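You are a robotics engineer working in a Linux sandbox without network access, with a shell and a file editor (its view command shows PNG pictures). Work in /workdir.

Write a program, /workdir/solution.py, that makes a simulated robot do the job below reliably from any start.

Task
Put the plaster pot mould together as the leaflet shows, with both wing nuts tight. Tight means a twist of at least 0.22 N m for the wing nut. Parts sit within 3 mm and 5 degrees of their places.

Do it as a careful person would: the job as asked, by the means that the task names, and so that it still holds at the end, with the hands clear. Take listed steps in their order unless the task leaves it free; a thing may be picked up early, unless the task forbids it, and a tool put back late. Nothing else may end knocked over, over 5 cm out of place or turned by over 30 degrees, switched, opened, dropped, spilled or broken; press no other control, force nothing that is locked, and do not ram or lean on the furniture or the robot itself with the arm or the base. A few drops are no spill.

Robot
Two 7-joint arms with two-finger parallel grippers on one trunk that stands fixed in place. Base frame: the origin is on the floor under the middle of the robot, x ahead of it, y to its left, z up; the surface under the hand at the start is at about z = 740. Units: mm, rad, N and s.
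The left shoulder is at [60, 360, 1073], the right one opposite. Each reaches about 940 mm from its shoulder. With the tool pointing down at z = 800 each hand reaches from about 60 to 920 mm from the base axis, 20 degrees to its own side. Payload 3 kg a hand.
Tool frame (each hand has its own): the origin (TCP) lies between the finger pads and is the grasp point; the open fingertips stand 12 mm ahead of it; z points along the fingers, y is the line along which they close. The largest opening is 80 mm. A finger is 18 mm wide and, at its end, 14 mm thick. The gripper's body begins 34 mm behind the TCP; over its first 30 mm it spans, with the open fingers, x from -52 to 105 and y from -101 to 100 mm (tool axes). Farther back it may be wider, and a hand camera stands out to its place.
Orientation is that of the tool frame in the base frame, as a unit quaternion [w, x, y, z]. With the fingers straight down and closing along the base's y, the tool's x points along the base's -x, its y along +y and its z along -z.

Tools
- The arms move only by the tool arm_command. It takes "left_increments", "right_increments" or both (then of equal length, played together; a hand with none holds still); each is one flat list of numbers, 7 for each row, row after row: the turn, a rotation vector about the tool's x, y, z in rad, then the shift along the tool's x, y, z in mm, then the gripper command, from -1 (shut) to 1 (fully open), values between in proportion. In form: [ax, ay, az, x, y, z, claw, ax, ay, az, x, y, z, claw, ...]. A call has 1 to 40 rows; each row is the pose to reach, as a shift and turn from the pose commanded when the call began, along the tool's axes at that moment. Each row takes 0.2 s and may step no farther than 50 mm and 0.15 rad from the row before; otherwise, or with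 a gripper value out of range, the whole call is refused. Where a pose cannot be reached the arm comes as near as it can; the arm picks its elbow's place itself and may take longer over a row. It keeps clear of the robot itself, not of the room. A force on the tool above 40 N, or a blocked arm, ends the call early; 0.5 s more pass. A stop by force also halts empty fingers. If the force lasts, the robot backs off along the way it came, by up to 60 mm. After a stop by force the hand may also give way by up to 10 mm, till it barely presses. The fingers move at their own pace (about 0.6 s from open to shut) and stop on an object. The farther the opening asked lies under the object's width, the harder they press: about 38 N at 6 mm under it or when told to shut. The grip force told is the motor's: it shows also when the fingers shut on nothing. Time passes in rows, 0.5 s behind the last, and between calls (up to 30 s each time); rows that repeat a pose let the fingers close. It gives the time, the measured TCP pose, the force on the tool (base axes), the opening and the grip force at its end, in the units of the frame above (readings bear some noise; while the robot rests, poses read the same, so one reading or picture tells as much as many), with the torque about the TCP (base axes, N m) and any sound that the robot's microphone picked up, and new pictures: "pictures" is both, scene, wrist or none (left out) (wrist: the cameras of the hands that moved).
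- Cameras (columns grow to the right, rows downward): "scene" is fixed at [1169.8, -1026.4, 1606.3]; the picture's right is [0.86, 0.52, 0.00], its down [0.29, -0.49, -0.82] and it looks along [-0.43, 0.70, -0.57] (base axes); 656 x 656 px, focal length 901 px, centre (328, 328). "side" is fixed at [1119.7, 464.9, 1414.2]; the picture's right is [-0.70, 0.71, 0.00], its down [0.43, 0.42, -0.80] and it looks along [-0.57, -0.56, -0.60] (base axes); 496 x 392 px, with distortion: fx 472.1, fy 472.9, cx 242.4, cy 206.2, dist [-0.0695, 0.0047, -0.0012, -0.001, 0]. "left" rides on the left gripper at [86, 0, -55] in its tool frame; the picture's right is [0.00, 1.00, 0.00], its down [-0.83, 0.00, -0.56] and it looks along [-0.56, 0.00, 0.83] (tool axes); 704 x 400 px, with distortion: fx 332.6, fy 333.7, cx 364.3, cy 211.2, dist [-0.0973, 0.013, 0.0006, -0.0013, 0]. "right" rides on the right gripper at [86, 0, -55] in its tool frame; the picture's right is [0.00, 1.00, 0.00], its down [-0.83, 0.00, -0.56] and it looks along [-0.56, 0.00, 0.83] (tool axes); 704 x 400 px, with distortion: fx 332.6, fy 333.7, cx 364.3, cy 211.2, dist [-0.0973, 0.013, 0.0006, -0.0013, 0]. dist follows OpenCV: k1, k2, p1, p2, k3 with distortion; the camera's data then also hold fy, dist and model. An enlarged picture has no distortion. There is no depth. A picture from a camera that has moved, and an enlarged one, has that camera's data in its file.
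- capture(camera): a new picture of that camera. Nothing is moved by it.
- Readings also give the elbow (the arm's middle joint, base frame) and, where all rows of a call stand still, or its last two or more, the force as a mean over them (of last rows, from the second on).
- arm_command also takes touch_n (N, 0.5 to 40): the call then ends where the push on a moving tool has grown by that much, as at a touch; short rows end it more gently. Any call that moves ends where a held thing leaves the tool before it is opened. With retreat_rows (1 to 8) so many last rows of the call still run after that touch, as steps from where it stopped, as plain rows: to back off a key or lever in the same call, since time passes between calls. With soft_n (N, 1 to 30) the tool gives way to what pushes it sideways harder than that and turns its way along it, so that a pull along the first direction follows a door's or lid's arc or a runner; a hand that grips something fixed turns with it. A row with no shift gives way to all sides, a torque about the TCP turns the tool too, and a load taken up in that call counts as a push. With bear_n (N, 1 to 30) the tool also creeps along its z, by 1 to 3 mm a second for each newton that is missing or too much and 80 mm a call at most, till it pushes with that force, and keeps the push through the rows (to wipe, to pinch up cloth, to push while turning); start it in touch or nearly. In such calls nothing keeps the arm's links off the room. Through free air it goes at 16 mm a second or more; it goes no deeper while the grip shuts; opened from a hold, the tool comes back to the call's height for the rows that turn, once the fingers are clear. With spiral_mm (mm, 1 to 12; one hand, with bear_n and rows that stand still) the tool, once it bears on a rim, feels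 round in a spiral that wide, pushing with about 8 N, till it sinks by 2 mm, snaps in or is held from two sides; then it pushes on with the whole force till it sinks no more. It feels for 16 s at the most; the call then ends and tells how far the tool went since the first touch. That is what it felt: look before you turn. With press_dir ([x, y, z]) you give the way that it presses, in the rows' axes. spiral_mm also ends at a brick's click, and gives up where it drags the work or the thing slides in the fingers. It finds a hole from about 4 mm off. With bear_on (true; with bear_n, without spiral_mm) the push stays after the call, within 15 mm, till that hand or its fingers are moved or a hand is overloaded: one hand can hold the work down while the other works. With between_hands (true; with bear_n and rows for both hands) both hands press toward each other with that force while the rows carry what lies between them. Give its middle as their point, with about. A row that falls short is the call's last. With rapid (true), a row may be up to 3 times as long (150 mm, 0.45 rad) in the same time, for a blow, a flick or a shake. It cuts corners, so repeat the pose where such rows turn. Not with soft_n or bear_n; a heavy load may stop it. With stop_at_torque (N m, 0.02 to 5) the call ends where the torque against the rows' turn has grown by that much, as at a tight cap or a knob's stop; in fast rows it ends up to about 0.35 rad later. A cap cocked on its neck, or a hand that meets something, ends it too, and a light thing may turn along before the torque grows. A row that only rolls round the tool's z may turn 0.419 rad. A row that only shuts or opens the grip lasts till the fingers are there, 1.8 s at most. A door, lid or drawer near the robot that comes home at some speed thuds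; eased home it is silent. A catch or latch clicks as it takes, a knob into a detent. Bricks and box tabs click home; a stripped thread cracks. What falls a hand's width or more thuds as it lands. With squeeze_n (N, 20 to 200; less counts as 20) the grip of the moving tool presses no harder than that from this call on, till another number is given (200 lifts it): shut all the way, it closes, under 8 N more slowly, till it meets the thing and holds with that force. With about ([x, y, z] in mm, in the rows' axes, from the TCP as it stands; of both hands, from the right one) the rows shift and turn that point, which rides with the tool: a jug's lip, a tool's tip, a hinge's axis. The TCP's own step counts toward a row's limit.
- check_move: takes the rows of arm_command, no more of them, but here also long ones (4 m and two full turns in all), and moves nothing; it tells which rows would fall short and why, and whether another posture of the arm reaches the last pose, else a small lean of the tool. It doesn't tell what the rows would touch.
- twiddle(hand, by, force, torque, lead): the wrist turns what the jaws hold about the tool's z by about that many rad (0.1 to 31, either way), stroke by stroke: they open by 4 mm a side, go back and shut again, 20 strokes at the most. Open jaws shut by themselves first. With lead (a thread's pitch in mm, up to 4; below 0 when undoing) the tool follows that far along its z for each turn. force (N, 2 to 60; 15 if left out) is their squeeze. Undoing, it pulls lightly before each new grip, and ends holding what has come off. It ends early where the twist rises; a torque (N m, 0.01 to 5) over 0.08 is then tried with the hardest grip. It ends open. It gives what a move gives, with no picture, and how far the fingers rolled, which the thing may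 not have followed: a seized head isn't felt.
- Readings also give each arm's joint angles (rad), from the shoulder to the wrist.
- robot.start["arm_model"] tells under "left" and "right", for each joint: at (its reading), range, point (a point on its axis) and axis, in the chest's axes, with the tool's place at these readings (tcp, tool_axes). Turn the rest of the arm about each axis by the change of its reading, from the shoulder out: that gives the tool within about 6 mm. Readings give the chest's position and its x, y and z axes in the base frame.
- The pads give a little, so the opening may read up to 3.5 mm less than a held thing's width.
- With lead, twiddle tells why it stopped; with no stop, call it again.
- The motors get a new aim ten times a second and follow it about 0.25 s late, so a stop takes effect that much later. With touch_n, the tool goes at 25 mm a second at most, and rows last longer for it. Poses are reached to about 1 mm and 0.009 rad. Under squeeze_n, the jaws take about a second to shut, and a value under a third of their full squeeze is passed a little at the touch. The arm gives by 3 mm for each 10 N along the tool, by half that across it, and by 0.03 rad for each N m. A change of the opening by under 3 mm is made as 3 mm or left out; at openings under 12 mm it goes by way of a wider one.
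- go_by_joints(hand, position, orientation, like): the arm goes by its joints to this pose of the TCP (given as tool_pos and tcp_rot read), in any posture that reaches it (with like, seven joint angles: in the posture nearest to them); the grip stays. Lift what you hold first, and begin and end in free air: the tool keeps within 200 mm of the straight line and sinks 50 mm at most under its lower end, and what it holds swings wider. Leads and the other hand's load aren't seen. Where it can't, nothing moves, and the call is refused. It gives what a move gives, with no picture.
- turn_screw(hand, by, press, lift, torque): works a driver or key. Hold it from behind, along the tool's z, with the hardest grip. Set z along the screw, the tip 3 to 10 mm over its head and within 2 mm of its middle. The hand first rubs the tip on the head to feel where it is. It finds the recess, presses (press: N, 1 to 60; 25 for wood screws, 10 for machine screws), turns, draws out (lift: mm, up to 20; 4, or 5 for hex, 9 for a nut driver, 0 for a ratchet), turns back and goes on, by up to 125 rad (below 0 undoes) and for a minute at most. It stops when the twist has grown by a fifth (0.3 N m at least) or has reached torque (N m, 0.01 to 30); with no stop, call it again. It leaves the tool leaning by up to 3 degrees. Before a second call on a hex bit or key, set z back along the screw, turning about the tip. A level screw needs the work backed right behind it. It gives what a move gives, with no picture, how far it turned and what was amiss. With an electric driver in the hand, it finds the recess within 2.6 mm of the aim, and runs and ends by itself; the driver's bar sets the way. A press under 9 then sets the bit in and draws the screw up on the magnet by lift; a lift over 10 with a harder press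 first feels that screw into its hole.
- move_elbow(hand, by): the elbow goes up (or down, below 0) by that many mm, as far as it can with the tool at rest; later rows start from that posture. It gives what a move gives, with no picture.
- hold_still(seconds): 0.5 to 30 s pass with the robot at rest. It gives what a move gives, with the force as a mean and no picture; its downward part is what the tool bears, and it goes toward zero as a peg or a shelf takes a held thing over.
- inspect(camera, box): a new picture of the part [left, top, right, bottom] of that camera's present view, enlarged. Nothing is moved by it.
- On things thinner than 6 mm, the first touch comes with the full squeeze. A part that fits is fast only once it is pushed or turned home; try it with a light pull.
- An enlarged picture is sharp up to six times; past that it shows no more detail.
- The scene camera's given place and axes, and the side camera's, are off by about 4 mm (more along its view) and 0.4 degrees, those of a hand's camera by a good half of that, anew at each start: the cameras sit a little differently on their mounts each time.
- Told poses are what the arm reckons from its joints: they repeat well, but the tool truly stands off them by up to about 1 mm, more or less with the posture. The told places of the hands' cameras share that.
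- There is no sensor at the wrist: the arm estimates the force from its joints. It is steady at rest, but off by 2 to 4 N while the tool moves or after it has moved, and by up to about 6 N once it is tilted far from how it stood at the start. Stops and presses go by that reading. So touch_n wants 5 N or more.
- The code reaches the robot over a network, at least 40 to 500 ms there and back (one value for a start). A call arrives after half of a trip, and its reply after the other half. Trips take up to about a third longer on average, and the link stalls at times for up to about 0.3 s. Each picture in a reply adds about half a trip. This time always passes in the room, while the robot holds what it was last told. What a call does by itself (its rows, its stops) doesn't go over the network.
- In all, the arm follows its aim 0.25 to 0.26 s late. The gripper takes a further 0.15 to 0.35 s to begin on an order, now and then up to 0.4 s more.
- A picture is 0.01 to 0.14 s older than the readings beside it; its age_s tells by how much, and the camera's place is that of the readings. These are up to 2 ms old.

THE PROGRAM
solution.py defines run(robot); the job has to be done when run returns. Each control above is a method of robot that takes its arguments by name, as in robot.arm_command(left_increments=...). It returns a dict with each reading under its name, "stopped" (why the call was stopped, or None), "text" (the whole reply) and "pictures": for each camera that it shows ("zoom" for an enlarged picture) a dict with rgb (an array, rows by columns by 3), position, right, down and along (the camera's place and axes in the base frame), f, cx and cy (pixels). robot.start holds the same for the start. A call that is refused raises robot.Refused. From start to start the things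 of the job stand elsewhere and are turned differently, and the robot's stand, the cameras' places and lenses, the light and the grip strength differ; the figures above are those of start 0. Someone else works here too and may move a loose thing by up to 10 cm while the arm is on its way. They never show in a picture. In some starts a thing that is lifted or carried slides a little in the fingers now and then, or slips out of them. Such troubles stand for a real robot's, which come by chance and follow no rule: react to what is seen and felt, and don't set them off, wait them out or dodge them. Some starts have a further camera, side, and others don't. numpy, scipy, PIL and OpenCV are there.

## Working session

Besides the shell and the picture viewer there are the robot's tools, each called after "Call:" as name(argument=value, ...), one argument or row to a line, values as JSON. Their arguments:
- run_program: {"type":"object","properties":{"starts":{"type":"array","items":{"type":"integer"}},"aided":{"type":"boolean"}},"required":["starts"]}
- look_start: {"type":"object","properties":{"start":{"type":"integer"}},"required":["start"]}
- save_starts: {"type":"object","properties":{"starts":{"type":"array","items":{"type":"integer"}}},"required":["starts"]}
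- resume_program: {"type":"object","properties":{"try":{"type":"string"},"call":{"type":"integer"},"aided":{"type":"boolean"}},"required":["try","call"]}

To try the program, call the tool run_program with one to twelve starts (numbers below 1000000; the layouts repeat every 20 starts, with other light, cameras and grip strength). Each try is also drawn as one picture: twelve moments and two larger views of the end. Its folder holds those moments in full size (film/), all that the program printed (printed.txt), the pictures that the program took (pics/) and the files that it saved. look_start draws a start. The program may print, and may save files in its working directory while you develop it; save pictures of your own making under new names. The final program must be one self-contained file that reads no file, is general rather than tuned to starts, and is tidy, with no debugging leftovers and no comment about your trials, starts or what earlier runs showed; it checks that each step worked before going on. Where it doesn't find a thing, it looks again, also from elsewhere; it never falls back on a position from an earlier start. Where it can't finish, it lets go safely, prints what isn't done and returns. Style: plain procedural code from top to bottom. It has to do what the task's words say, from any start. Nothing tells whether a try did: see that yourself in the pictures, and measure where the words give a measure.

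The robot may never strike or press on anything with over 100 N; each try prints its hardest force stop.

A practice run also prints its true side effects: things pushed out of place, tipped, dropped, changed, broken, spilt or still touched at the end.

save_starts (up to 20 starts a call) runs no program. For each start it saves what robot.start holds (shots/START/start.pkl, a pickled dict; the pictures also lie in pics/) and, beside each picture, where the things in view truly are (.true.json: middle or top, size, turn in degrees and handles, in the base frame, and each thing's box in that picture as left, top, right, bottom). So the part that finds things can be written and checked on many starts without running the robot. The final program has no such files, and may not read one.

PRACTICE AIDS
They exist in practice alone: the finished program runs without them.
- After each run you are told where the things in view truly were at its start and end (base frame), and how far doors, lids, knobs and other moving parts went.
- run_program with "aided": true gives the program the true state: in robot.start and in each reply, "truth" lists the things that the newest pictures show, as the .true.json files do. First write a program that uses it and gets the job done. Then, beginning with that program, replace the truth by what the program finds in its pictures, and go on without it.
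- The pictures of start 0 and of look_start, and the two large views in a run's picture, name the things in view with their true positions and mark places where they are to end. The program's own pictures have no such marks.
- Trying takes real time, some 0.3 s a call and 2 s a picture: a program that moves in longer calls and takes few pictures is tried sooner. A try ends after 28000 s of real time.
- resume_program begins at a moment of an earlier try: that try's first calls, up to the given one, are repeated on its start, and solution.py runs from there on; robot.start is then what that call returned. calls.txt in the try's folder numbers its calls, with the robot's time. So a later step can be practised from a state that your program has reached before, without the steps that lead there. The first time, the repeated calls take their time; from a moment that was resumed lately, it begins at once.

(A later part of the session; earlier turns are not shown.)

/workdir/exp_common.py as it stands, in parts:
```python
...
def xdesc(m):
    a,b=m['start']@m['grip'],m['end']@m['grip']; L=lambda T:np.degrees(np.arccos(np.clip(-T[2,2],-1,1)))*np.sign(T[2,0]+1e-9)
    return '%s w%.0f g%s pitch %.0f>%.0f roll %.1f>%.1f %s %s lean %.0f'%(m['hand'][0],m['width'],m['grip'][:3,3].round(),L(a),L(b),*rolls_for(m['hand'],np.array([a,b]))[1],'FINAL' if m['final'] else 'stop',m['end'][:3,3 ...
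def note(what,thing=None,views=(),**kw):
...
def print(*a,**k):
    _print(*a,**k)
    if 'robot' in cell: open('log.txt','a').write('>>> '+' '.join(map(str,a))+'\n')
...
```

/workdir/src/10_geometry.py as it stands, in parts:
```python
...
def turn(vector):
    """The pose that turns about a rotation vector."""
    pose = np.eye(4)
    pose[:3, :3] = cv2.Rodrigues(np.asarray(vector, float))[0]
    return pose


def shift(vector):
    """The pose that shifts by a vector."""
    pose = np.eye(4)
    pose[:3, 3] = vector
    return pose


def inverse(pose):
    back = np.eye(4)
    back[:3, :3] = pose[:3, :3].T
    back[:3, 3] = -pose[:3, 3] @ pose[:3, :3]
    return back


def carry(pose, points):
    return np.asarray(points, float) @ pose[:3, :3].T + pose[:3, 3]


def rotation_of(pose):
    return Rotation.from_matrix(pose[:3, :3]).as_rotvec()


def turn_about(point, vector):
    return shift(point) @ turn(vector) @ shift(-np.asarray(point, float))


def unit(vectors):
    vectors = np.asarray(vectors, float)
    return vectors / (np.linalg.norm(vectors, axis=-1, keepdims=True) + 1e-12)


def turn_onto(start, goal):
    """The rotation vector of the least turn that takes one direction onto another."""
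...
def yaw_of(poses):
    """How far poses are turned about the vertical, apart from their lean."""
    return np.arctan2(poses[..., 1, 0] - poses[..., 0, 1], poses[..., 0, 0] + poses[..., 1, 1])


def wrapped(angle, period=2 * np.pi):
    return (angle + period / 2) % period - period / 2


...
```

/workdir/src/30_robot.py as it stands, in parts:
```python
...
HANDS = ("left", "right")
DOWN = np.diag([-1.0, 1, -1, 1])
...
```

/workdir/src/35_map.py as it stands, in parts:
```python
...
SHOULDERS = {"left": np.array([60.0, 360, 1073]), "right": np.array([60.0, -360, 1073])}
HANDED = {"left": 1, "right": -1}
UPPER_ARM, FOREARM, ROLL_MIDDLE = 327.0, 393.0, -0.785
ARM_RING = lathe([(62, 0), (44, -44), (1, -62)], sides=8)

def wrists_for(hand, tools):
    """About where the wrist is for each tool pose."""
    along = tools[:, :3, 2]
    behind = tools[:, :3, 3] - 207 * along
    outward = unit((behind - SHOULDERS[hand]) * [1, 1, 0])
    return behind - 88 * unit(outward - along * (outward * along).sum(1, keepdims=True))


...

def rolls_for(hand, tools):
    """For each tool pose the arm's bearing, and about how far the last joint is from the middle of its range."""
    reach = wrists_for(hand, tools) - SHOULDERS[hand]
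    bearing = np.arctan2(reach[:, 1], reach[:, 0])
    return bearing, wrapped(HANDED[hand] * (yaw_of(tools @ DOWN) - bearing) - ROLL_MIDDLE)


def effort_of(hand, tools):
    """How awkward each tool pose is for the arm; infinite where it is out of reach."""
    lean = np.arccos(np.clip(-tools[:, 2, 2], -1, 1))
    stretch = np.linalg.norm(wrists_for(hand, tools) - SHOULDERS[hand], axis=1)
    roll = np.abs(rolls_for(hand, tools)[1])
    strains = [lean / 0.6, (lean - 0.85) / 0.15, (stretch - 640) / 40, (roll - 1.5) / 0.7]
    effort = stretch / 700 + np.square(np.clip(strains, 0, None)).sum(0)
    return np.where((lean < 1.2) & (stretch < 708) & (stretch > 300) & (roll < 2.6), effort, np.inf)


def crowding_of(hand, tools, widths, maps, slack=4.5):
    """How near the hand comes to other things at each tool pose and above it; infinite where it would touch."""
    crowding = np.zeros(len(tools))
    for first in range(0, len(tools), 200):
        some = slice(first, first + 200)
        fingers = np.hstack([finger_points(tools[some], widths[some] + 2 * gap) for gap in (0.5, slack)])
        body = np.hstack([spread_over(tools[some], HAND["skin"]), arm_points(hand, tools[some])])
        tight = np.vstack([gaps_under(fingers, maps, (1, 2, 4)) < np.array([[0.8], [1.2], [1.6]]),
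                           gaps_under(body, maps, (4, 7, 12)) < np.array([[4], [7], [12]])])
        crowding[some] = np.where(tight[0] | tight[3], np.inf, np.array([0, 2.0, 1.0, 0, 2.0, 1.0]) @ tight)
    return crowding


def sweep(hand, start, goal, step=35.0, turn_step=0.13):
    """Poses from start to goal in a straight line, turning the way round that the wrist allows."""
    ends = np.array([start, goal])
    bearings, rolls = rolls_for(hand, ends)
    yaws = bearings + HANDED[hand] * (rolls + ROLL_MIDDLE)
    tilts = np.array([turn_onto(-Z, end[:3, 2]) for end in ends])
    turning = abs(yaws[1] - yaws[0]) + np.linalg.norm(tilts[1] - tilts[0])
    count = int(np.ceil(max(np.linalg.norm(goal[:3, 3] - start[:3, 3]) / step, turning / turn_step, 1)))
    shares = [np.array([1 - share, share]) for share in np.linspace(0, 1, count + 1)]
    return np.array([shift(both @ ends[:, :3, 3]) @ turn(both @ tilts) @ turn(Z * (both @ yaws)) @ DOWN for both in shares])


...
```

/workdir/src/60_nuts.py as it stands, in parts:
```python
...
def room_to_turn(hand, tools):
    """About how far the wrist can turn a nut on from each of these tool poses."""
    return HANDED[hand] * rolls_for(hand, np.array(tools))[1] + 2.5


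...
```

```bash
cd /workdir; cat src/37_search.py; cat exp6.py; ls runs/020_start9 | head -30; cat runs/020_start9/printed.txt | head -80
```

```text
# ---------------------------------------------------------------- searching the pictures

# Each kind's colour against the table's, as logarithms of red/green, blue/green and green, and how much it varies.
PLASTER, BOARD = ((0.19, -0.19, 0.45), (0.08, 0.08, 0.25)), ((0.32, -0.41, 0.22), (0.06, 0.07, 0.22))
TINTS = {"table": ((0, 0, 0), (0.09, 0.09, 0.6)), "floor": ((0.3, -0.3, -1.1), (0.2, 0.2, 0.4)),
         "leaflet": ((0.2, -0.2, 0.2), (0.08, 0.08, 0.5)),
         "block board": BOARD, "rail board": BOARD, "base": ((0.42, -0.4, -0.2), (0.06, 0.08, 0.2)),
         "plate": ((-0.33, -0.48, 0.1), (0.14, 0.12, 0.4)), "foot": PLASTER, "side": PLASTER,
         "pin": ((0.35, -0.8, 0.05), (0.15, 0.18, 0.6)), "nut": ((0.14, -0.14, -0.2), (0.12, 0.13, 0.5))}
CONTRARY = {"leaflet": {"table": 2, "floor": 2}, "block board": {"base": 1}, "rail board": {"base": 1, "plate": 1}}

# The turns from upright in which each kind can come to rest, the likeliest first.
QUARTER = np.pi / 2
RESTS = {"foot": [0 * X, X * QUARTER, Y * QUARTER], "pin": [0 * X, Y * QUARTER, Y * np.pi],
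         "side": [0 * X, X * QUARTER, -X * QUARTER, Y * QUARTER, -Y * QUARTER],
         "nut": [0 * X, X * 1.69, Y * 2.11, Y * 0.7, X * np.pi]}


def table_tint(views):
    """The table's colour as one camera sees it."""
    tints = np.vstack([view["tint"][::8, ::8].reshape(-1, 3) for view in views])
    blueness = tints[:, 1] - tints[:, 0]
    return np.median(tints[blueness > np.percentile(blueness, 35)], axis=0)


def resemblance(view, kind):
    """For each pixel how like a kind's its colour is, from 0 to 1."""
    mean, spread = np.array(TINTS[kind], np.float32)
    alike = np.exp(-0.5 * np.square((view["tint"] - cell["tint"][view["hand"]] - mean) / spread).sum(2))
    return np.maximum(alike, (view["smooth"].min(2) > 235) & (TINTS[kind] is PLASTER))


def covered(view, things, border=0):
    """The pixels at which these things are to be seen."""
    mask = np.zeros(view["size"][::-1], np.uint8)
    for thing in things:
        for solid in MODELS[thing["kind"]]["pieces"]:
            corners = pixels_of(view, carry(thing["pose"], solid)).clip(-3e4, 3e4).astype(np.int32)
            cv2.fillConvexPoly(mask, cv2.convexHull(corners), 1)
    return cv2.dilate(mask, np.ones((2 * border + 1,) * 2, np.uint8)) > 0


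def traits_of(view, kind, blur, known):
    """For each pixel: the direction of the edges near it as a doubled angle, how well its colour suits the kind, and 1."""
    across, down = (cv2.Sobel(view["smooth"], cv2.CV_32F, *order, scale=1 / 8) for order in ((1, 0), (0, 1)))
    xx, yy, xy = (across ** 2).sum(2), (down ** 2).sum(2), (across * down).sum(2)
    colour = resemblance(view, kind)
    if kind == "nut":
        colour *= 2 * cv2.GaussianBlur((xx + yy) / (xx + yy + 100), (0, 0), 2)
    for other, weight in CONTRARY.get(kind, {}).items():
        colour -= weight * resemblance(view, other)
    traits = np.dstack([(xx - yy) / (xx + yy + 50), 2 * xy / (xx + yy + 50), colour.clip(-2, 1)]).astype(np.float32)
    traits[covered(view, known, 2)] = 0, 0, -2 * (kind == "leaflet")
    sigma = blur * view["f"] / (view["camera"][2, 3] - TABLE)
    traits = cv2.GaussianBlur(traits, (0, 0), sigma) * [0.6 * sigma + 0.5, 0.6 * sigma + 0.5, 1]
    return np.dstack([traits, np.ones(colour.shape)]).astype(np.float32)


def sample(view, image, points):
    """The image's values where rows of points show, zero where they don't, and their pixels."""
    lens = np.column_stack([np.eye(3, 2) * view["f"], [*view["middle"], 1]])
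    pixels = cv2.perspectiveTransform(np.ascontiguousarray(points, np.float32), lens @ inverse(view["camera"])[:3])
    return cv2.remap(image, pixels, None, cv2.INTER_NEAREST), pixels


def template_of(kind, rest):
    """Points on a resting thing: on the edges it shows from above, just ahead along them, in its colour, not in its colour."""
    pose = standing(kind, rest, [600, 0, TABLE], 0)
    above = {"camera": shift([600, 0, 3000]) @ DOWN, "f": 2260, "middle": np.full(2, 500), "size": np.full(2, 1000), "blinds": []}
    points, _, normals, lengths = edges_in_view(MODELS[kind], pose, above, most=2000)
    chosen = np.searchsorted(np.cumsum(lengths), (np.arange(64) + 0.5) * lengths.sum() / 64)
    groups = [points[chosen], points[chosen] + np.column_stack([normals[chosen, ::-1], np.zeros(64)])]
    heights = np.full(MAP_SIZE, TABLE)
    cells, tops = tops_of({"kind": kind, "pose": pose})
    heights[cells] = np.maximum(tops, TABLE)
    apart = cv2.distanceTransform((heights == TABLE).astype(np.uint8), cv2.DIST_L2, 3)
    raised = (heights > TABLE + BOARD_TOP + 1) & ("board" in kind)
    for region in ((apart == 0) & ~raised, raised | ((apart > 7) & (apart < 9))):
        spots = np.column_stack([np.argwhere(region) + MAP_CORNER, heights[region]])
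        groups.append(spots[np.random.default_rng(0).choice(len(spots), 32)])
    return carry(inverse(pose), np.vstack(groups))


def agreement(poses, template, views, traits):
    """How well the views bear out each pose of a template."""
    points = spread_over(poses, template)
    flat = np.ptp(points[0, :, 2]) < 29
    sums = np.zeros((len(poses), 128, 2), np.float32)
    for view, image in zip(views, traits):
        near = np.flatnonzero(sample(view, image, points[:, :64:8])[0][..., 3].any(1))
        if len(near):
            values, pixels = sample(view, image, points[near])
            x, y = (pixels[:, 64:128, k] - pixels[:, :64, k] for k in range(2))
            along = (values[:, :64, 0] * (y * y - x * x) - values[:, :64, 1] * 2 * x * y) / (x * x + y * y + 1e-6)
            values[:, 64:128, 2], values[:, 64:128, 3] = along.clip(-0.2, 1), values[:, :64, 3]
            sums[near] += values[:, 64:, 2:]
    return sum(weight * part[..., 0].mean(1) / (part[..., 1].mean(1) + 0.4)
               for weight, part in zip((1, 0.7, -0.7 * flat), np.split(sums, (64, 96), axis=1)))


def likely_spots(kind, views, traits, ground, around, within, step):
    """The spots on the table, a step apart, at which the colours speak most for a thing of the kind."""
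    radius = MODELS[kind]["radius"]
    spots = np.stack(np.meshgrid(*(np.arange(-far, far, step) + middle for middle, far in zip(around, within))), -1)
    levels = ground[cells_under(spots)]
    points = np.dstack([spots, levels + min(MODELS[kind]["centre"][2], 15)]).astype(np.float32)
    sums = sum(sample(view, image, points)[0] for view, image in zip(views, traits))
    free = (levels < TABLE + 120) & (cell["clutter"][cells_under(spots)] == TABLE)
    suits, edged = (ndimage.gaussian_filter(free * image / (sums[..., 3] + 0.3), 0.33 * radius / step)
                    for image in (sums[..., 2].clip(0), np.hypot(sums[..., 0], sums[..., 1])))
    if kind in PLACES:
        suits *= (0.1 + edged) * suits / (ndimage.maximum_filter(suits, int(2 * radius / step)) + 1e-6)
    return spots.reshape(-1, 2)[np.argsort(-suits, axis=None)[:900]]


def search(kind, views, known, around=(660, 0), within=(380, 620), tries=8):
    """Poses in which the views show a thing of a kind, apart from the known things; the most credible first."""
    model, loose = MODELS[kind], kind in PLACES
    step = 2.2 + model["radius"] / 22
    ground = heights_of([thing for thing in known if thing["kind"] not in PLACES or "place" in thing])
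    hiding = [thing for thing in known if not loose or thing["kind"] in (*PLACES, "leaflet")]
    if kind == "leaflet":
        views = [dict(view, smooth=np.dstack([60 * resemblance(view, "table")] * 3)) for view in views]
    traits = [traits_of(view, kind, 0.45 * step, hiding) for view in views]
    spots = likely_spots(kind, views, traits, ground, around, within, step)
    under = 0.8 * model["skin"][::len(model["skin"]) // 60] + 0.2 * model["centre"]
    count = int(2.5 * model["radius"] / step) * 2
    poses, scores, templates = [], [], []
    for rarity, rest in enumerate(RESTS.get(kind, [0 * X])):
        template = template_of(kind, rest)
        for yaw in np.arange(count) * 2 * np.pi / count:
            batch = np.tile(standing(kind, rest, np.zeros(3), yaw), (len(spots), 1, 1))
            batch[:, :2, 3] += spots
            batch[:, 2, 3] += ground[cells_under(spread_over(batch, under))].max(1) if loose else TABLE
            poses.append(batch)
            scores.append(agreement(batch, template, views, traits) - 0.04 * rarity)
            templates += [(template, 0.04 * rarity)] * len(spots)
    poses, scores, found = np.vstack(poses), np.concatenate(scores), []
    middles = spread_over(poses, model["centre"][None])[:, 0]
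    if kind == "leaflet":
        turned_away = (poses[:, :2, 1] * (middles[:, :2] - around)).sum(1) < 0
        scores[turned_away] = -1
    for _ in range(tries):
        best = scores.argmax()
        thing = {"kind": kind, "pose": poses[best]}
        showing = [view for view in views if inside(view, pixels_of(view, outline_of(thing))).any()]
        template, doubt = templates[best]
        pose, quality = fit(model, poses[best], showing, step, neighbours_of(thing, known), LOOSE if loose else STANDING)
        if not loose:
            slid = np.array([pose @ shift([x, y, 0]) for x in range(-80, 81, 8) for y in range(-80, 81, 8)])
            pose, quality = fit(model, slid[agreement(slid, template, views, traits).argmax()], showing, 8,
                                neighbours_of(thing, known), STANDING)
        found.append((quality + agreement(pose[None], template, views, traits)[0] - doubt, pose))
        near = np.linalg.norm(middles - middles[best], axis=1) < 0.5 * model["radius"] + 5
        twins = np.array(spins_of(poses[best], SPINS[kind]))[:, :3, :3]
        scores[near] -= 0.04
        scores[np.flatnonzero(near)[np.einsum("nij,kij->nk", poses[near, :3, :3], twins).max(1) > 2.5]] = -1
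    return sorted(found, key=lambda result: -result[0])


def map_clutter(views):
    """Marks where the views show neither the table nor a known thing as a heap to keep clear of."""
    spots = np.moveaxis(np.mgrid[:MAP_SIZE[0]:2, :MAP_SIZE[1]:2], 0, 2) + MAP_CORNER
    points = np.dstack([spots, np.full(spots.shape[:2], TABLE)]).astype(np.float32)
    warmth = np.full(spots.shape[:2], np.nan)
    for view in views:
        tint = view["tint"] - cell["tint"][view["hand"]]
        values = sample(view, np.float32(tint[..., 0] - tint[..., 1]) * ~covered(view, cell["things"], 6), points)[0]
        warmth = np.fmin(warmth, np.where(values == 0, np.nan, values))
    labels, count = ndimage.label(ndimage.binary_opening(warmth > 0.25, np.ones((11, 11))))
    heaps = np.isin(labels, 1 + np.flatnonzero(ndimage.mean(np.nan_to_num(warmth), labels, np.arange(count) + 1) > 0.42))
    depth = ndimage.distance_transform_edt(np.kron(ndimage.binary_fill_holes(heaps), np.ones((2, 2))))
    cell["clutter"] = (TABLE + np.minimum(12 + depth, 60) * (depth > 0)).astype(np.float32)
def run(robot):
    cell.update(robot=robot, readings=dict(robot.start), opening={hand: 80 for hand in HANDS}, busy="right", load=None,
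                things=[], grips={}, tint={}, clutter=np.full(MAP_SIZE, 740, np.float32))
    pickle.dump(robot.start['arm_model'],open('arm.pkl','wb')); rec=[]
    h='left'
    def J(m):
        r=cell['readings']; rec.append((m,tool_pose(h),r[h+'_joint angles'],r[h+'_elbow'])); open('log.txt','a').write('%s q %s el %s\n'%(m,np.array(r[h+'_joint angles']),np.round(r[h+'_elbow'])))
    cell['clutter'][:]=800
    for P in ([450,0,930],[520,420,900],[720,200,900]):
        b=np.arctan2(P[1]-360,P[0]-60)
        for d in (0,90,180,270):
            H=shift(P)@turn(Z*(b-.785))@DOWN
            try:
                travel(h,H); J('%s up'%P)
                a=b+np.radians(d); T=shift(P)@turn(np.array([np.sin(a),-np.cos(a),0])*.9)@turn(Z*(b-.785))@DOWN
                travel(h,T); J('   points to %d'%d)
            except Setback as e: J('   FAIL %d'%d); open('log.txt','a').write(cell['readings']['text'][-500:]+'\n')
    pickle.dump(rec,open('rec.pkl','wb'))
arm.pkl
calls.txt
film
film.png
log.txt
pics
printed.txt
rec.pkl
solution.py
```

```bash
cd /workdir; cat runs/020_start9/log.txt; python3 -c "
import pickle;a=pickle.load(open('runs/020_start9/arm.pkl','rb'));import pprint;pprint.pprint(a,width=200)"
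```

```text
[450, 0, 930] up q [ 0.47  0.16  0.28  2.28 -0.07  0.71 -0.74] el [ 164.  282. 1373.]
   points to 0 q [-0.84  0.92  1.43  2.49 -2.44  0.6   0.89] el [ 292.  498. 1257.]
[450, 0, 930] up q [-0.59  0.79  1.42  2.2  -0.94  1.05 -0.15] el [ 298.  422. 1288.]
   points to 90 q [ 0.05  0.58  1.06  2.09 -1.28  1.58  0.2 ] el [ 262.  277. 1316.]
[450, 0, 930] up q [-0.59  0.76  1.42  2.21 -0.93  1.02 -0.17] el [ 294.  420. 1292.]
   points to 180 q [ 0.05  1.04  1.05  1.38 -0.54  2.07 -0.33] el [ 350.  275. 1197.]
[450, 0, 930] up q [-0.59  0.74  1.41  2.21 -0.91  1.01 -0.18] el [ 291.  416. 1297.]
   points to 270 q [-0.81  1.36  1.43  2.17 -0.56  0.97 -0.61] el [ 333.  530. 1128.]
[520, 420, 900] up q [-1.64  0.68  1.48  2.44 -0.94  0.9  -0.13] el [ 127.  570. 1314.]
   points to 0 q [-1.84  0.82  1.44  2.67 -2.65  0.6   1.11] el [  75.  612. 1280.]
[520, 420, 900] up q [-1.64  0.6   1.46  2.46 -0.87  0.82 -0.18] el [ 130.  550. 1329.]
   points to 90 q [-0.85  0.44  1.04  2.31 -1.22  1.45  0.3 ] el [ 227.  443. 1341.]
[520, 420, 900] up q [-1.63  0.55  1.45  2.46 -0.82  0.78 -0.21] el [ 132.  538. 1337.]
   points to 180 q [-0.97  0.89  1.03  1.74 -0.47  1.86 -0.33] el [ 272.  546. 1238.]
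[520, 420, 900] up q [-1.62  0.53  1.44  2.46 -0.8   0.77 -0.23] el [ 133.  533. 1340.]
   points to 270 q [-1.84  1.23  1.37  2.39 -0.48  0.85 -0.72] el [  58.  674. 1162.]
[720, 200, 900] up q [-0.55  0.91  1.01  1.63 -0.84  1.1  -0.33] el [ 332.  445. 1233.]
   points to 0 q [-0.65  0.77  0.87  1.92 -2.41  0.33  1.1 ] el [ 304.  466. 1262.]
[720, 200, 900] up q [-0.49  0.84  0.91  1.64 -0.73  1.05 -0.38] el [ 328.  429. 1247.]
   points to 90 q [ 0.05  0.83  0.54  1.49 -1.25  1.52 -0.02] el [ 338.  303. 1235.]
[720, 200, 900] up q [-0.49  0.83  0.91  1.64 -0.73  1.04 -0.38] el [ 327.  429. 1248.]
   points to 180 q [ 0.11  1.3   0.54  0.43 -0.47  2.05 -0.68] el [ 377.  283. 1089.]
[720, 200, 900] up q [-0.38  0.74  0.74  1.65 -0.59  0.98 -0.46] el [ 321.  403. 1264.]
   points to 270 q [-0.76  1.14  1.09  1.57 -0.07  1.03 -0.94] el [ 331.  515. 1169.]
{'left': {'at': [0.28641, -0.15376, 0.10734, 2.4398, 0.02199, 0.85539, 0.37717],
          'axis': [[0.0, 0.0, -1.0], [0.2824, 0.9593, 0.0], [0.1469, -0.0432, -0.9882], [0.3824, 0.9238, 0.0164], [-0.7011, 0.2786, 0.6564], [0.3691, 0.9294, -0.0002], [0.0007, -0.0001, 1.0]],
          'point': [[60.0, 360.0, 0.0], [60.0, 360.0, 0.0], [13.6, 373.7, 312.3], [88.8, 342.3, 324.8], [407.7, 213.7, 135.0], [407.7, 213.7, 135.0], [489.4, 181.2, 27.9]],
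          'range': [[-2.86234, 2.86234], [-1.72788, 1.72788], [-2.86234, 2.86234], [0.10472, 3.03687], [-2.86234, 2.86234], [-0.57596, 3.12414], [-3.64774, 2.07694]],
          'slides': [False, False, False, False, False, False, False],
          'tcp': [489.4, 181.2, -72.1],
          'tool_axes': [[-1.0, 0.0008, 0.0007], [0.0008, 1.0, 0.0001], [-0.0007, 0.0001, -1.0]]},
 'right': {'at': [0.16214, 0.06213, 0.0939, 2.10731, -0.00785, 0.97372, 0.25866],
           'axis': [[0.0, 0.0, 1.0], [-0.1615, 0.9869, 0.0], [0.0612, 0.01, 0.9981], [-0.2531, 0.9674, 0.0058], [0.7986, 0.2123, -0.5632], [-0.2574, 0.9663, -0.0006], [-0.001, -0.0009, -1.0]],
           'point': [[60.0, -360.0, 0.0], [60.0, -360.0, 0.0], [79.3, -356.8, 315.4], [159.0, -336.0, 310.3], [510.7, -243.0, 162.2], [510.7, -243.0, 162.2], [595.6, -220.5, 55.1]],
           'range': [[-2.86234, 2.86234], [-1.72788, 1.72788], [-2.86234, 2.86234], [0.10472, 3.03687], [-2.86234, 2.86234], [-0.57596, 3.12414], [-3.64774, 2.07694]],
           'slides': [False, False, False, False, False, False, False],
           'tcp': [595.5, -220.6, -44.9],
           'tool_axes': [[-1.0, -0.0017, 0.001], [-0.0017, 1.0, -0.0009], [-0.001, -0.0009, -1.0]]}}
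```

```bash
cd /workdir; ls runs | tail -8; tail -30 runs/019_start1/log.txt | cut -c1-260; head -c 1200 runs/019_start1/calls.txt; cat runs/019_start1/printed.txt | tail -20; grep -A14 "^1\b\|start 1\b" tmp/layouts.txt | head -40
```

```text
018_start16
018_start17
018_start18
018_start19
019_start1
019_start4
019_start9
020_start9
61 t400 close foot [ 540.37 -420.34 761.29] yaw 120.2 lean 179.9 merit 1.8 shown 0.77
62 t400 plan r w58 g[-5. 0. 6.] pitch 38>-52 roll 1.5>1.3 stop [ 528. -413. 798.] lean 90
63 t411 refit foot [ 540.53 -419.98 761.16] yaw 120.1 lean 179.9 q 0.97 by [ 0.16 0.36 -0.13] all [0.97]
64 t419 gripped p [ 543.2 -424.1 755.6] F [-0.6 -1.7 3.2] Tz 0.16 gap 58.0 short 0.65 width 58
65 t424 travel p [ 533.6 -416.2 827.3] F [-1.3 4.2 -0.5] Tz -0.49 gap 58.0 goal [ 533.02 -415.69 827.91] stopped stopped in row 20 (right hand): the force on the tool passed its limit at 40 N (the readings are from after the stop); the commanded pose is now th
>>> Trying again: the right hand didn't get where it was sent.
66 t431 refit foot [ 540.06 -420.13 785.95] yaw 120.5 lean 179.6 q 0.97 by [0.07 0.17 0.11] all [0.97 0.43 0.97 0.96]
67 t438 down foot [ 540.71 -420.42 760.96] yaw 120.1 lean 179.8 p [ 543.3 -424.7 755.3] F [-1.5 -1.5 0.3] Tz 0.08 gap 58.0 short 2.71
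68 t451 close base [629.05 -0.01 739.74] yaw -90.7 lean 0.2 merit inf shown 0.66
69 t461 close foot [ 540.86 -420.73 760.99] yaw 120.3 lean 179.8 merit 1.85 shown 0.88
70 t461 plan r w58 g[-3. 0. 5.] pitch -23>68 roll -1.6>-0.5 stop [ 540. -406. 798.] lean 90
71 t466 refit foot [ 540.95 -420.39 760.96] yaw 120.3 lean 179.9 q 0.9 by [ 0.09 0.34 -0.03] all [0.9]
72 t474 gripped p [ 542.4 -424. 755.6] F [-1.6 0.5 0.5] Tz 0.14 gap 58.0 short 0.97 width 58
73 t480 refit foot [ 539.97 -406.18 823.21] yaw 162.7 lean 90.1 q 0.86 by [-0.49 0.06 -0.04] all [0.86 0.04 0.86 0.07]
74 t487 down foot [ 539.87 -406.38 797.52] yaw 142.5 lean 90.1 p [ 539.8 -411.8 801.4] F [-0.4 2.6 0.2] Tz -0.03 gap 58.0 short 2.51
75 t490 checkpoint advance calls 230
76 t500 close foot [ 539.43 -427.29 797.27] yaw 145.5 lean 89.9 merit 1.72 shown 0.83
77 t500 plan r w58 g[-2. 0. 17.] pitch 60>-30 roll -0.5>1.3 stop [ 540. -420. 740.] lean 0
78 t506 refit foot [ 539.71 -428.38 797.27] yaw 121.3 lean 89.9 q 0.84 by [ 0.27 -1.1 -0.83] all [0.84]
79 t514 gripped p [ 539.3 -412.2 800.2] F [-0.3 3.2 3.3] Tz 0.04 gap 58.0 short 0.77 width 58
80 t522 refit foot [ 539.61 -419.48 765.52] yaw -29.8 lean 0.5 q 0.8 by [-0. 0.36 0.2 ] all [0.8 0.08 0.78 0.09]
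81 t529 down foot [ 540.34 -420.29 739.31] yaw -29.7 lean 0.3 p [ 538. -418.9 755.3] F [-0.7 2.4 5.1] Tz -0.18 gap 58.0 short 2.33
82 t532 checkpoint advance calls 251
83 t540 close foot [ 539.56 -419.88 761.24] yaw 150.3 lean 179.8 merit 1.85 shown 0.88
84 t540 plan r w58 g[-4. 0. 6.] pitch -30>60 roll 1.3>-0.5 stop [ 540. -406. 798.] lean 90
85 t550 refit foot [ 540.07 -420.45 761.2 ] yaw -29.6 lean 179.9 q 0.92 by [ 0.52 -0.56 -0.03] all [0.92]
86 t558 gripped p [ 536.2 -418.3 755. ] F [-1. 0.5 3. ] Tz -0.16 gap 58.0 short 0.43 width 58
87 t565 refit foot [ 540.35 -406.38 823.12] yaw -84.5 lean 89.7 q 0.85 by [ 0.1 -0.17 -0.14] all [0.85 0.07 0.85 0.05]
88 t572 down foot [ 540.37 -406.75 797.35] yaw 85.0 lean 90.1 p [ 540.3 -412.8 801.9] F [-0.6 2.5 1. ] Tz 0.02 gap 58.0 short 2.43
>>> Stopped, because it went wrong too often. Not done: foot, pin, pin, side, side, plate, nut, nut, tightening.
1 3.3 s arm_command
2 5.7 s arm_command
3 5.8 s inspect
4 6.1 s inspect
5 8.6 s arm_command
6 8.8 s inspect
7 11.1 s arm_command
8 11.2 s inspect
9 13.4 s arm_command
10 13.6 s inspect
11 16.7 s arm_command
12 16.9 s inspect
13 19.0 s arm_command
14 19.1 s inspect
15 21.4 s arm_command
16 21.6 s inspect
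17 25.2 s arm_command
18 27.7 s arm_command
19 27.8 s inspect
20 28.1 s inspect
21 30.6 s arm_command
22 30.7 s inspect
23 33.1 s arm_command
24 33.2 s inspect
25 35.4 s arm_command
26 35.5 s inspect
27 38.4 s arm_command
28 38.5 s inspect
29 40.7 s arm_command
30 40.8 s inspect
31 43.1 s arm_command
32 43.3 s inspect
33 77.0 s arm_command
34 77.1 s inspect
35 81.2 s arm_command
36 81.4 s inspect
37 86.5 s arm_command
38 86.6 s inspect
39 90.8 s arm_command
40 90.9 s inspect
41 95.3 s check_move
42 95.4 s check_move
43 98.1 s arm_command
44 98.3 s inspect
45 99.6 s arm_command
46 100.7 s arm_command
47 101.7 s arm_command
48 104.1 s arm_command
49 106.1 s arm_command
50 107.3 s arm_command
51 112.8 s arm_command
52 113.0 s inspect
53 114.3 s arm_command
54 115.4 s arm_command
55 116.4 s arm_command
56 118.5 s arm_command
57 119.8 s arm_command
58 121.3 s arm_command
59 122.7 s arm_cTrying again: the hand met something on its way.
Trying again: the hand met something on its way.
Trying again: the right hand didn't get where it was sent.
Stopped, because it went wrong too often. Not done: foot, pin, pin, side, side, plate, nut, nut, tightening.
```

```bash
cd /workdir; cat offl.py t_plan.py
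```

```text
"""offline helpers: load library, build things from truth"""
import glob,json,pickle,time,sys
src=''.join(open(f).read() for f in sorted(glob.glob('/workdir/src/*.py')))
exec(src); exec(open('/workdir/exp_common.py').read())
def load_truth(n):
    out={}
    for f in glob.glob(f'/workdir/shots/{n}/pics/*.true.json'):
        t=json.load(open(f)); t=t if isinstance(t,list) else t.get('things',t)
        for x in t: out[(x['name'],tuple(x['centre']))]=x
    return list(out.values())
def revive(p):
    v={**p,**{k:x for k,x in make_view({'rgb':p['rgb'],'f':0,'cx':0,'cy':0},None).items() if k in('smooth','tint')}}; v['blinds']=[(FINGER,b) for b in p['blinds']]; return v
def loadview(f): return revive(pickle.load(open(f,'rb')))
def load_survey(n):
    d=pickle.load(open(f'/workdir/surveys/{n}.pkl','rb')); cell['mount']=d['mount']
    return [revive(p) for p in d['views']],d['truth'],d['fixed']
exec(open('/workdir/offl.py').read())
within_reach=lambda h,t:True
cell['busy']=None
for n in map(int,sys.argv[1:]):
    F,cl=pickle.load(open('surveys/found%d.pkl'%n,'rb')); cell.update(things=F,clutter=cl.astype(np.float32),grips=cell.get('grips',{})); base=[t for t in F if t['kind']=='base'][0]; print('== start',n)
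    for t in F:
        if t['kind'] not in PLACES: t['pose']=shift(Z*(TABLE-t['pose'][2,3]))@t['pose']
    if n in(8,10,18): base['pose']=shift(-40*base['pose'][:3,0]*np.sign(base['pose'][0,0]))@base['pose']
    B=base['pose']
    for kind,places in PLACES.items():
        free=list(places)
        for th in [t for t in cell['things'] if t['kind']==kind]:
            pts=carry(th['pose'],MODELS[kind]['skin']); th['pose']=shift(-Z*np.clip(gaps_under(pts,height_maps(th),(0,))[0],-2.5,2.5))@th['pose']
            for leg in range(4):
                goals=[g for p in free for g in (spins_of(shift(Z*7.5)@B@p,24) if kind=='nut' else likenesses(kind,B@p))]
                t0=time.time(); m=plan_move(th,goals)
                if not m: print(kind,'NO PLAN',th['pose'][:3,3],np.degrees(lean_of(th['pose']))); break
                m['cost']=0; dt=time.time()-t0; d=xdesc(m)
                if dt>4 or not m['final'] or leg or abs((m['start']@m['grip'])[2,2])<.85 or abs((m['end']@m['grip'])[2,2])<.85: print(kind,'%.1fs'%dt,d)
                th['pose']=m['end']; cell['busy']=m['hand']
                if kind=='nut' and lean_of(m['end'])<.6 and not m['final']: th['pose']=standing(kind,0*X,[*middle_of(th)[:2],carry(th['pose'],MODELS[kind]['corners'])[:,2].min()],yaw_of(m['end']))
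                if m['final']:
                    free.pop(int(np.argmin([np.linalg.norm(carry(B@p,MODELS[kind]['centre'])-carry(m['end'],MODELS[kind]['centre'])) for p in free]))); break
            else: print(kind,'LOOP')
```

```bash
cd /workdir; cp -r src old/src_ctx5; python3 - <<'EOF'
import re
p='src/35_map.py'; s=open(p).read()
a=s.index('def wrists_for'); b=s.index('def crowding_of')
s=s[:a]+'''def across(vectors, axes):
    """The directions of vectors once their share along the axes is taken out."""
    return unit(vectors - axes * (vectors * axes).sum(-1, keepdims=True))


def postures_for(hand, tools):
    """How the arm stands at each tool pose with its elbow up.

    Gives where the wrist and the elbow are, how far the wrist is bent and twisted,
    and how far the last joint is from the middle of its range.
    """
    along = tools[:, :3, 2]
    behind = tools[:, :3, 3] - 207 * along
    forearm = unit((behind - SHOULDERS[hand]) * [1, 1, 0]) - 0.8 * Z
    for _ in range(3):
        outward = across(forearm, along)
        wrists = behind - 88 * outward
        stretch = np.linalg.norm(SHOULDERS[hand] - wrists, axis=1, keepdims=True)
        toward = (SHOULDERS[hand] - wrists) / stretch
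        rise = np.arccos(np.clip((stretch ** 2 + FOREARM ** 2 - UPPER_ARM ** 2) / (2 * stretch * FOREARM), -1, 1))
        up = across(Z, toward)
        forearm = -toward * np.cos(rise + CRANK) - up * np.sin(rise + CRANK)
    bend = np.arccos(np.clip((forearm * along).sum(1), -1, 1))
    twist = np.arccos(np.clip((across(along, forearm) * across(toward - up, forearm)).sum(1), -1, 1))
    roll = np.arctan2(-(outward * tools[:, :3, 1]).sum(1), -(outward * tools[:, :3, 0]).sum(1))
    return {"wrist": wrists, "elbow": wrists + FOREARM * (toward * np.cos(rise) + up * np.sin(rise)), "stretch": stretch[:, 0],
            "bend": bend, "twist": twist, "roll": wrapped(HANDED[hand] * roll - ROLL_MIDDLE)}


def arm_points(hand, tools):
    """Points on the underside of the wrist and the forearm."""
    arm = postures_for(hand, tools)
    middles = np.linspace(arm["wrist"], arm["elbow"], 12, axis=1)
    return (middles[:, :, None] + ARM_RING).reshape(len(tools), -1, 3).astype(np.float32)


def rolls_for(hand, tools):
    return postures_for(hand, np.array(tools))["roll"]


def effort_of(hand, tools):
    """How awkward each tool pose is for the arm; infinite where it is out of reach."""
    lean = np.arccos(np.clip(-tools[:, 2, 2], -1, 1))
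    effort = np.full(len(tools), np.inf)
    arm, lean, steep = postures_for(hand, tools[lean < 1.2]), lean[lean < 1.2], lean < 1.2
    stretch, bend, twist, roll = arm["stretch"], arm["bend"], arm["twist"], np.abs(arm["roll"])
    strains = [lean / 0.6, (lean - 0.85) / 0.15, (stretch - 640) / 40, (roll - 1.5) / 0.7, (0.7 - bend) / 0.1, (twist - 0.8) / 0.4]
    possible = (stretch < 708) & (stretch > 300) & (roll < 2.6) & (bend > 0.45) & (twist < 1.5)
    effort[steep] = np.where(possible, stretch / 700 + np.square(np.clip(strains, 0, None)).sum(0), np.inf)
    return effort


'''+s[b:]
s=s.replace("UPPER_ARM, FOREARM, ROLL_MIDDLE = 327.0, 393.0, -0.785","UPPER_ARM, FOREARM, CRANK, ROLL_MIDDLE = 327.0, 393.0, 0.21, -0.785")
s=s.replace('''    bearings, rolls = rolls_for(hand, ends)
    yaws = bearings + HANDED[hand] * (rolls + ROLL_MIDDLE)
    tilts = np.array([turn_onto(-Z, end[:3, 2]) for end in ends])
    turning = abs(yaws[1] - yaws[0]) + np.linalg.norm(tilts[1] - tilts[0])
    count = int(np.ceil(max(np.linalg.norm(goal[:3, 3] - start[:3, 3]) / step, turning / turn_step, 1)))
    shares = [np.array([1 - share, share]) for share in np.linspace(0, 1, count + 1)]
    return np.array([shift(both @ ends[:, :3, 3]) @ turn(both @ tilts) @ turn(Z * (both @ yaws)) @ DOWN for both in shares])
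''','''    reach = ends[:, :2, 3] - SHOULDERS[hand][:2]
    roughly = np.arctan2(reach[:, 1], reach[:, 0]) + HANDED[hand] * (rolls_for(hand, ends) + ROLL_MIDDLE)
    yaws = roughly + wrapped(yaw_of(ends @ DOWN) - roughly)
    tilts = np.array([turn_onto(-Z, end[:3, 2]) for end in ends])
    power = 2 if np.linalg.norm(tilts, axis=1).min() > 0.6 and np.linalg.norm(tilts[1] - tilts[0]) > 0.6 else 1
    turning = abs(yaws[1] - yaws[0]) + (np.linalg.norm(tilts[1] - tilts[0]), 2.4)[power - 1]
    count = int(np.ceil(max(np.linalg.norm(goal[:3, 3] - start[:3, 3]) / step, turning / turn_step, 1)))
    shares = [np.array([1 - share, share]) for share in np.linspace(0, 1, count + 1)]
    return np.array([shift(both @ ends[:, :3, 3]) @ turn(both ** power @ tilts) @ turn(Z * (both @ yaws)) @ DOWN
                     for both in shares])
''')
open(p,'w').write(s)
for p in ('src/50_moves.py','src/60_nuts.py','exp_common.py'):
    s=open(p).read()
    s=s.replace("rolls_for(hand, tools)[1]","rolls_for(hand, tools)").replace("rolls_for(hand, np.array(tools))[1]","rolls_for(hand, tools)").replace("rolls_for(m['hand'],np.array([a,b]))[1]","rolls_for(m['hand'],[a,b])")
    open(p,'w').write(s)
EOF
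grep -n "rolls_for\|wrists_for" src/*.py exp_common.py
cat > t_post.py <<'EOF'
exec(open('/workdir/offl.py').read())
from scipy.optimize import least_squares
arm=pickle.load(open('runs/020_start9/arm.pkl','rb'))
def fk(h,q):
    a=arm[h]; T=np.eye(4); pts=[]
    for i in range(7):
        pts.append(carry(T,a['point'][i])+[0,0,1073]); T=T@turn_about(a['point'][i],unit(a['axis'][i])*(q[i]-a['at'][i]))
    t=shift(a['tcp']); t[:3,:3]=np.array(a['tool_axes']).T
    return shift([0,0,1073])@T@t,np.array(pts)
def ik(h,T,q0):
    def res(q):
        F,p=fk(h,q); d=inverse(F)@T; n=unit(np.cross(p[4]-p[0],Z))
        return np.r_[d[:3,3],300*rotation_of(d),(p[3]-p[0])@n]
    r=least_squares(res,q0); return r.x,r.cost,fk(h,r.x)[1]
if __name__=='__main__':
  rng=np.random.default_rng(0)
  for h in HANDS:
    for k in range(10):
        T=shift([rng.uniform(450,750),HANDED[h]*rng.uniform(0,450),rng.uniform(770,900)])@turn(np.r_[rng.normal(size=2)*.5,0])@turn(Z*rng.uniform(-1.5,1))@DOWN
        q,c,p=ik(h,T,np.array(arm[h]['at'])); P=postures_for(h,T[None])
        print(h,'%.2f'%c,q[4:],'pred',np.r_[P['twist'],P['bend'],P['roll']+ROLL_MIDDLE],'dW',P['wrist'][0]-p[4],'dE',P['elbow'][0]-p[3],'eff',effort_of(h,T[None]))
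EOF
OMP_NUM_THREADS=1 python3 t_post.py
```

```text
src/35_map.py:114:def rolls_for(hand, tools):
src/35_map.py:147:    roughly = np.arctan2(reach[:, 1], reach[:, 0]) + HANDED[hand] * (rolls_for(hand, ends) + ROLL_MIDDLE)
src/50_moves.py:47:        rolls = rolls_for(hand, tools)
src/60_nuts.py:35:    return HANDED[hand] * rolls_for(hand, tools) + 2.5
exp_common.py:41:    return '%s w%.0f g%s pitch %.0f>%.0f roll %.1f>%.1f %s %s lean %.0f'%(m['hand'][0],m['width'],m['grip'][:3,3].round(),L(a),L(b),*rolls_for(m['hand'],[a,b]),'FINAL' if m['final'] else 'stop',m['end'][:3,3].round(),np.degrees(lean_of(m['end'])))
left 0.00 [-0.56  0.27  1.68] pred [0.58 0.27 1.63] dW [-3.2  -2.81 -1.07] dE [-0.73 -1.8   0.78] eff [inf]
left 0.00 [-2.07 -0.81  0.53] pred [ 1.32  0.66 -2.62] dW [ -87.49 -135.53   70.55] dE [-70.14 -68.61  98.64] eff [4.12]
left 0.00 [ 0.57  0.35 -0.16] pred [ 0.58  0.35 -0.14] dW [ 0.15  1.39 -0.55] dE [0.35 0.49 0.66] eff [inf]
left 0.00 [-1.13  0.86  1.61] pred [1.13 0.86 1.58] dW [-2.15  0.1  -0.87] dE [-0.31 -0.41  0.71] eff [4.5]
left 0.00 [ 0.97  0.44 -0.43] pred [ 0.99  0.44 -0.38] dW [-1.65  2.84 -1.9 ] dE [-0.08  0.92  0.77] eff [inf]
left 0.00 [-0.28  0.9  -0.18] pred [ 0.28  0.9  -0.18] dW [-0.02 -0.14 -0.08] dE [ 0.16 -0.13  0.51] eff [1.07]
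left 0.00 [-1.8   0.75  0.96] pred [1.81 0.76 0.92] dW [-3.29  1.05 -2.03] dE [-0.49  0.34  0.77] eff [inf]
left 0.00 [0.3  1.62 0.21] pred [0.31 1.61 0.21] dW [ 0.02 -0.07 -0.06] dE [ 0.15 -0.07  0.78] eff [2.77]
left 0.00 [ 0.85  0.84 -2.25] pred [ 0.84  0.84 -2.24] dW [-0.84  0.48 -0.38] dE [-0.1   0.18  0.5 ] eff [1.55]
left 0.00 [-1.3   0.65  0.4 ] pred [1.31 0.65 0.35] dW [-3.59  1.07 -2.15] dE [-0.65 -0.23  0.92] eff [3.92]
right 0.00 [-0.17  0.89  0.46] pred [0.17 0.89 0.46] dW [-0.03 -0.03  0.02] dE [0.11 0.05 0.52] eff [1.04]
right 0.00 [-1.2   1.21  0.36] pred [1.2  1.21 0.34] dW [-1.67  0.33 -0.56] dE [-0.16  0.3   0.64] eff [7.81]
right 0.00 [ 0.11  1.82 -1.19] pred [ 0.11  1.82 -1.19] dW [-0.03 -0.07  0.02] dE [ 0.1  -0.05  0.73] eff [3.96]
right 0.00 [ 1.09  1.25 -1.07] pred [ 1.09  1.25 -1.07] dW [-0.22 -0.15 -0.19] dE [ 0.07 -0.07  0.72] eff [5.29]
right 0.00 [ 0.36  1.   -0.6 ] pred [ 0.36  1.   -0.6 ] dW [-0.09 -0.19 -0.03] dE [ 0.04 -0.08  0.47] eff [1.21]
right 0.00 [ 1.04  1.01 -1.91] pred [ 1.04  1.01 -1.9 ] dW [-0.77 -0.28 -0.49] dE [ 0.03 -0.25  0.77] eff [3.08]
right 0.00 [ 0.45 -0.7   0.48] pred [ 2.73  0.25 -3.25] dW [ 87.68 -96.13 106.71] dE [-62.64 -27.68  24.71] eff [inf]
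right 0.00 [-0.5   1.38 -0.54] pred [ 0.5   1.38 -0.54] dW [-0.01 -0.04  0.04] dE [ 0.13 -0.01  0.73] eff [2.26]
right 0.00 [1.4  0.12 0.31] pred [2.04 0.17 0.97] dW [-38.86 -36.73 -19.18] dE [ -4.17 -11.2    2.45] eff [inf]
right 0.00 [-0.18  2.06  1.58] pred [0.18 2.05 1.59] dW [ 0.05 -0.24  0.08] dE [ 0.   -0.11  2.43] eff [inf]
```

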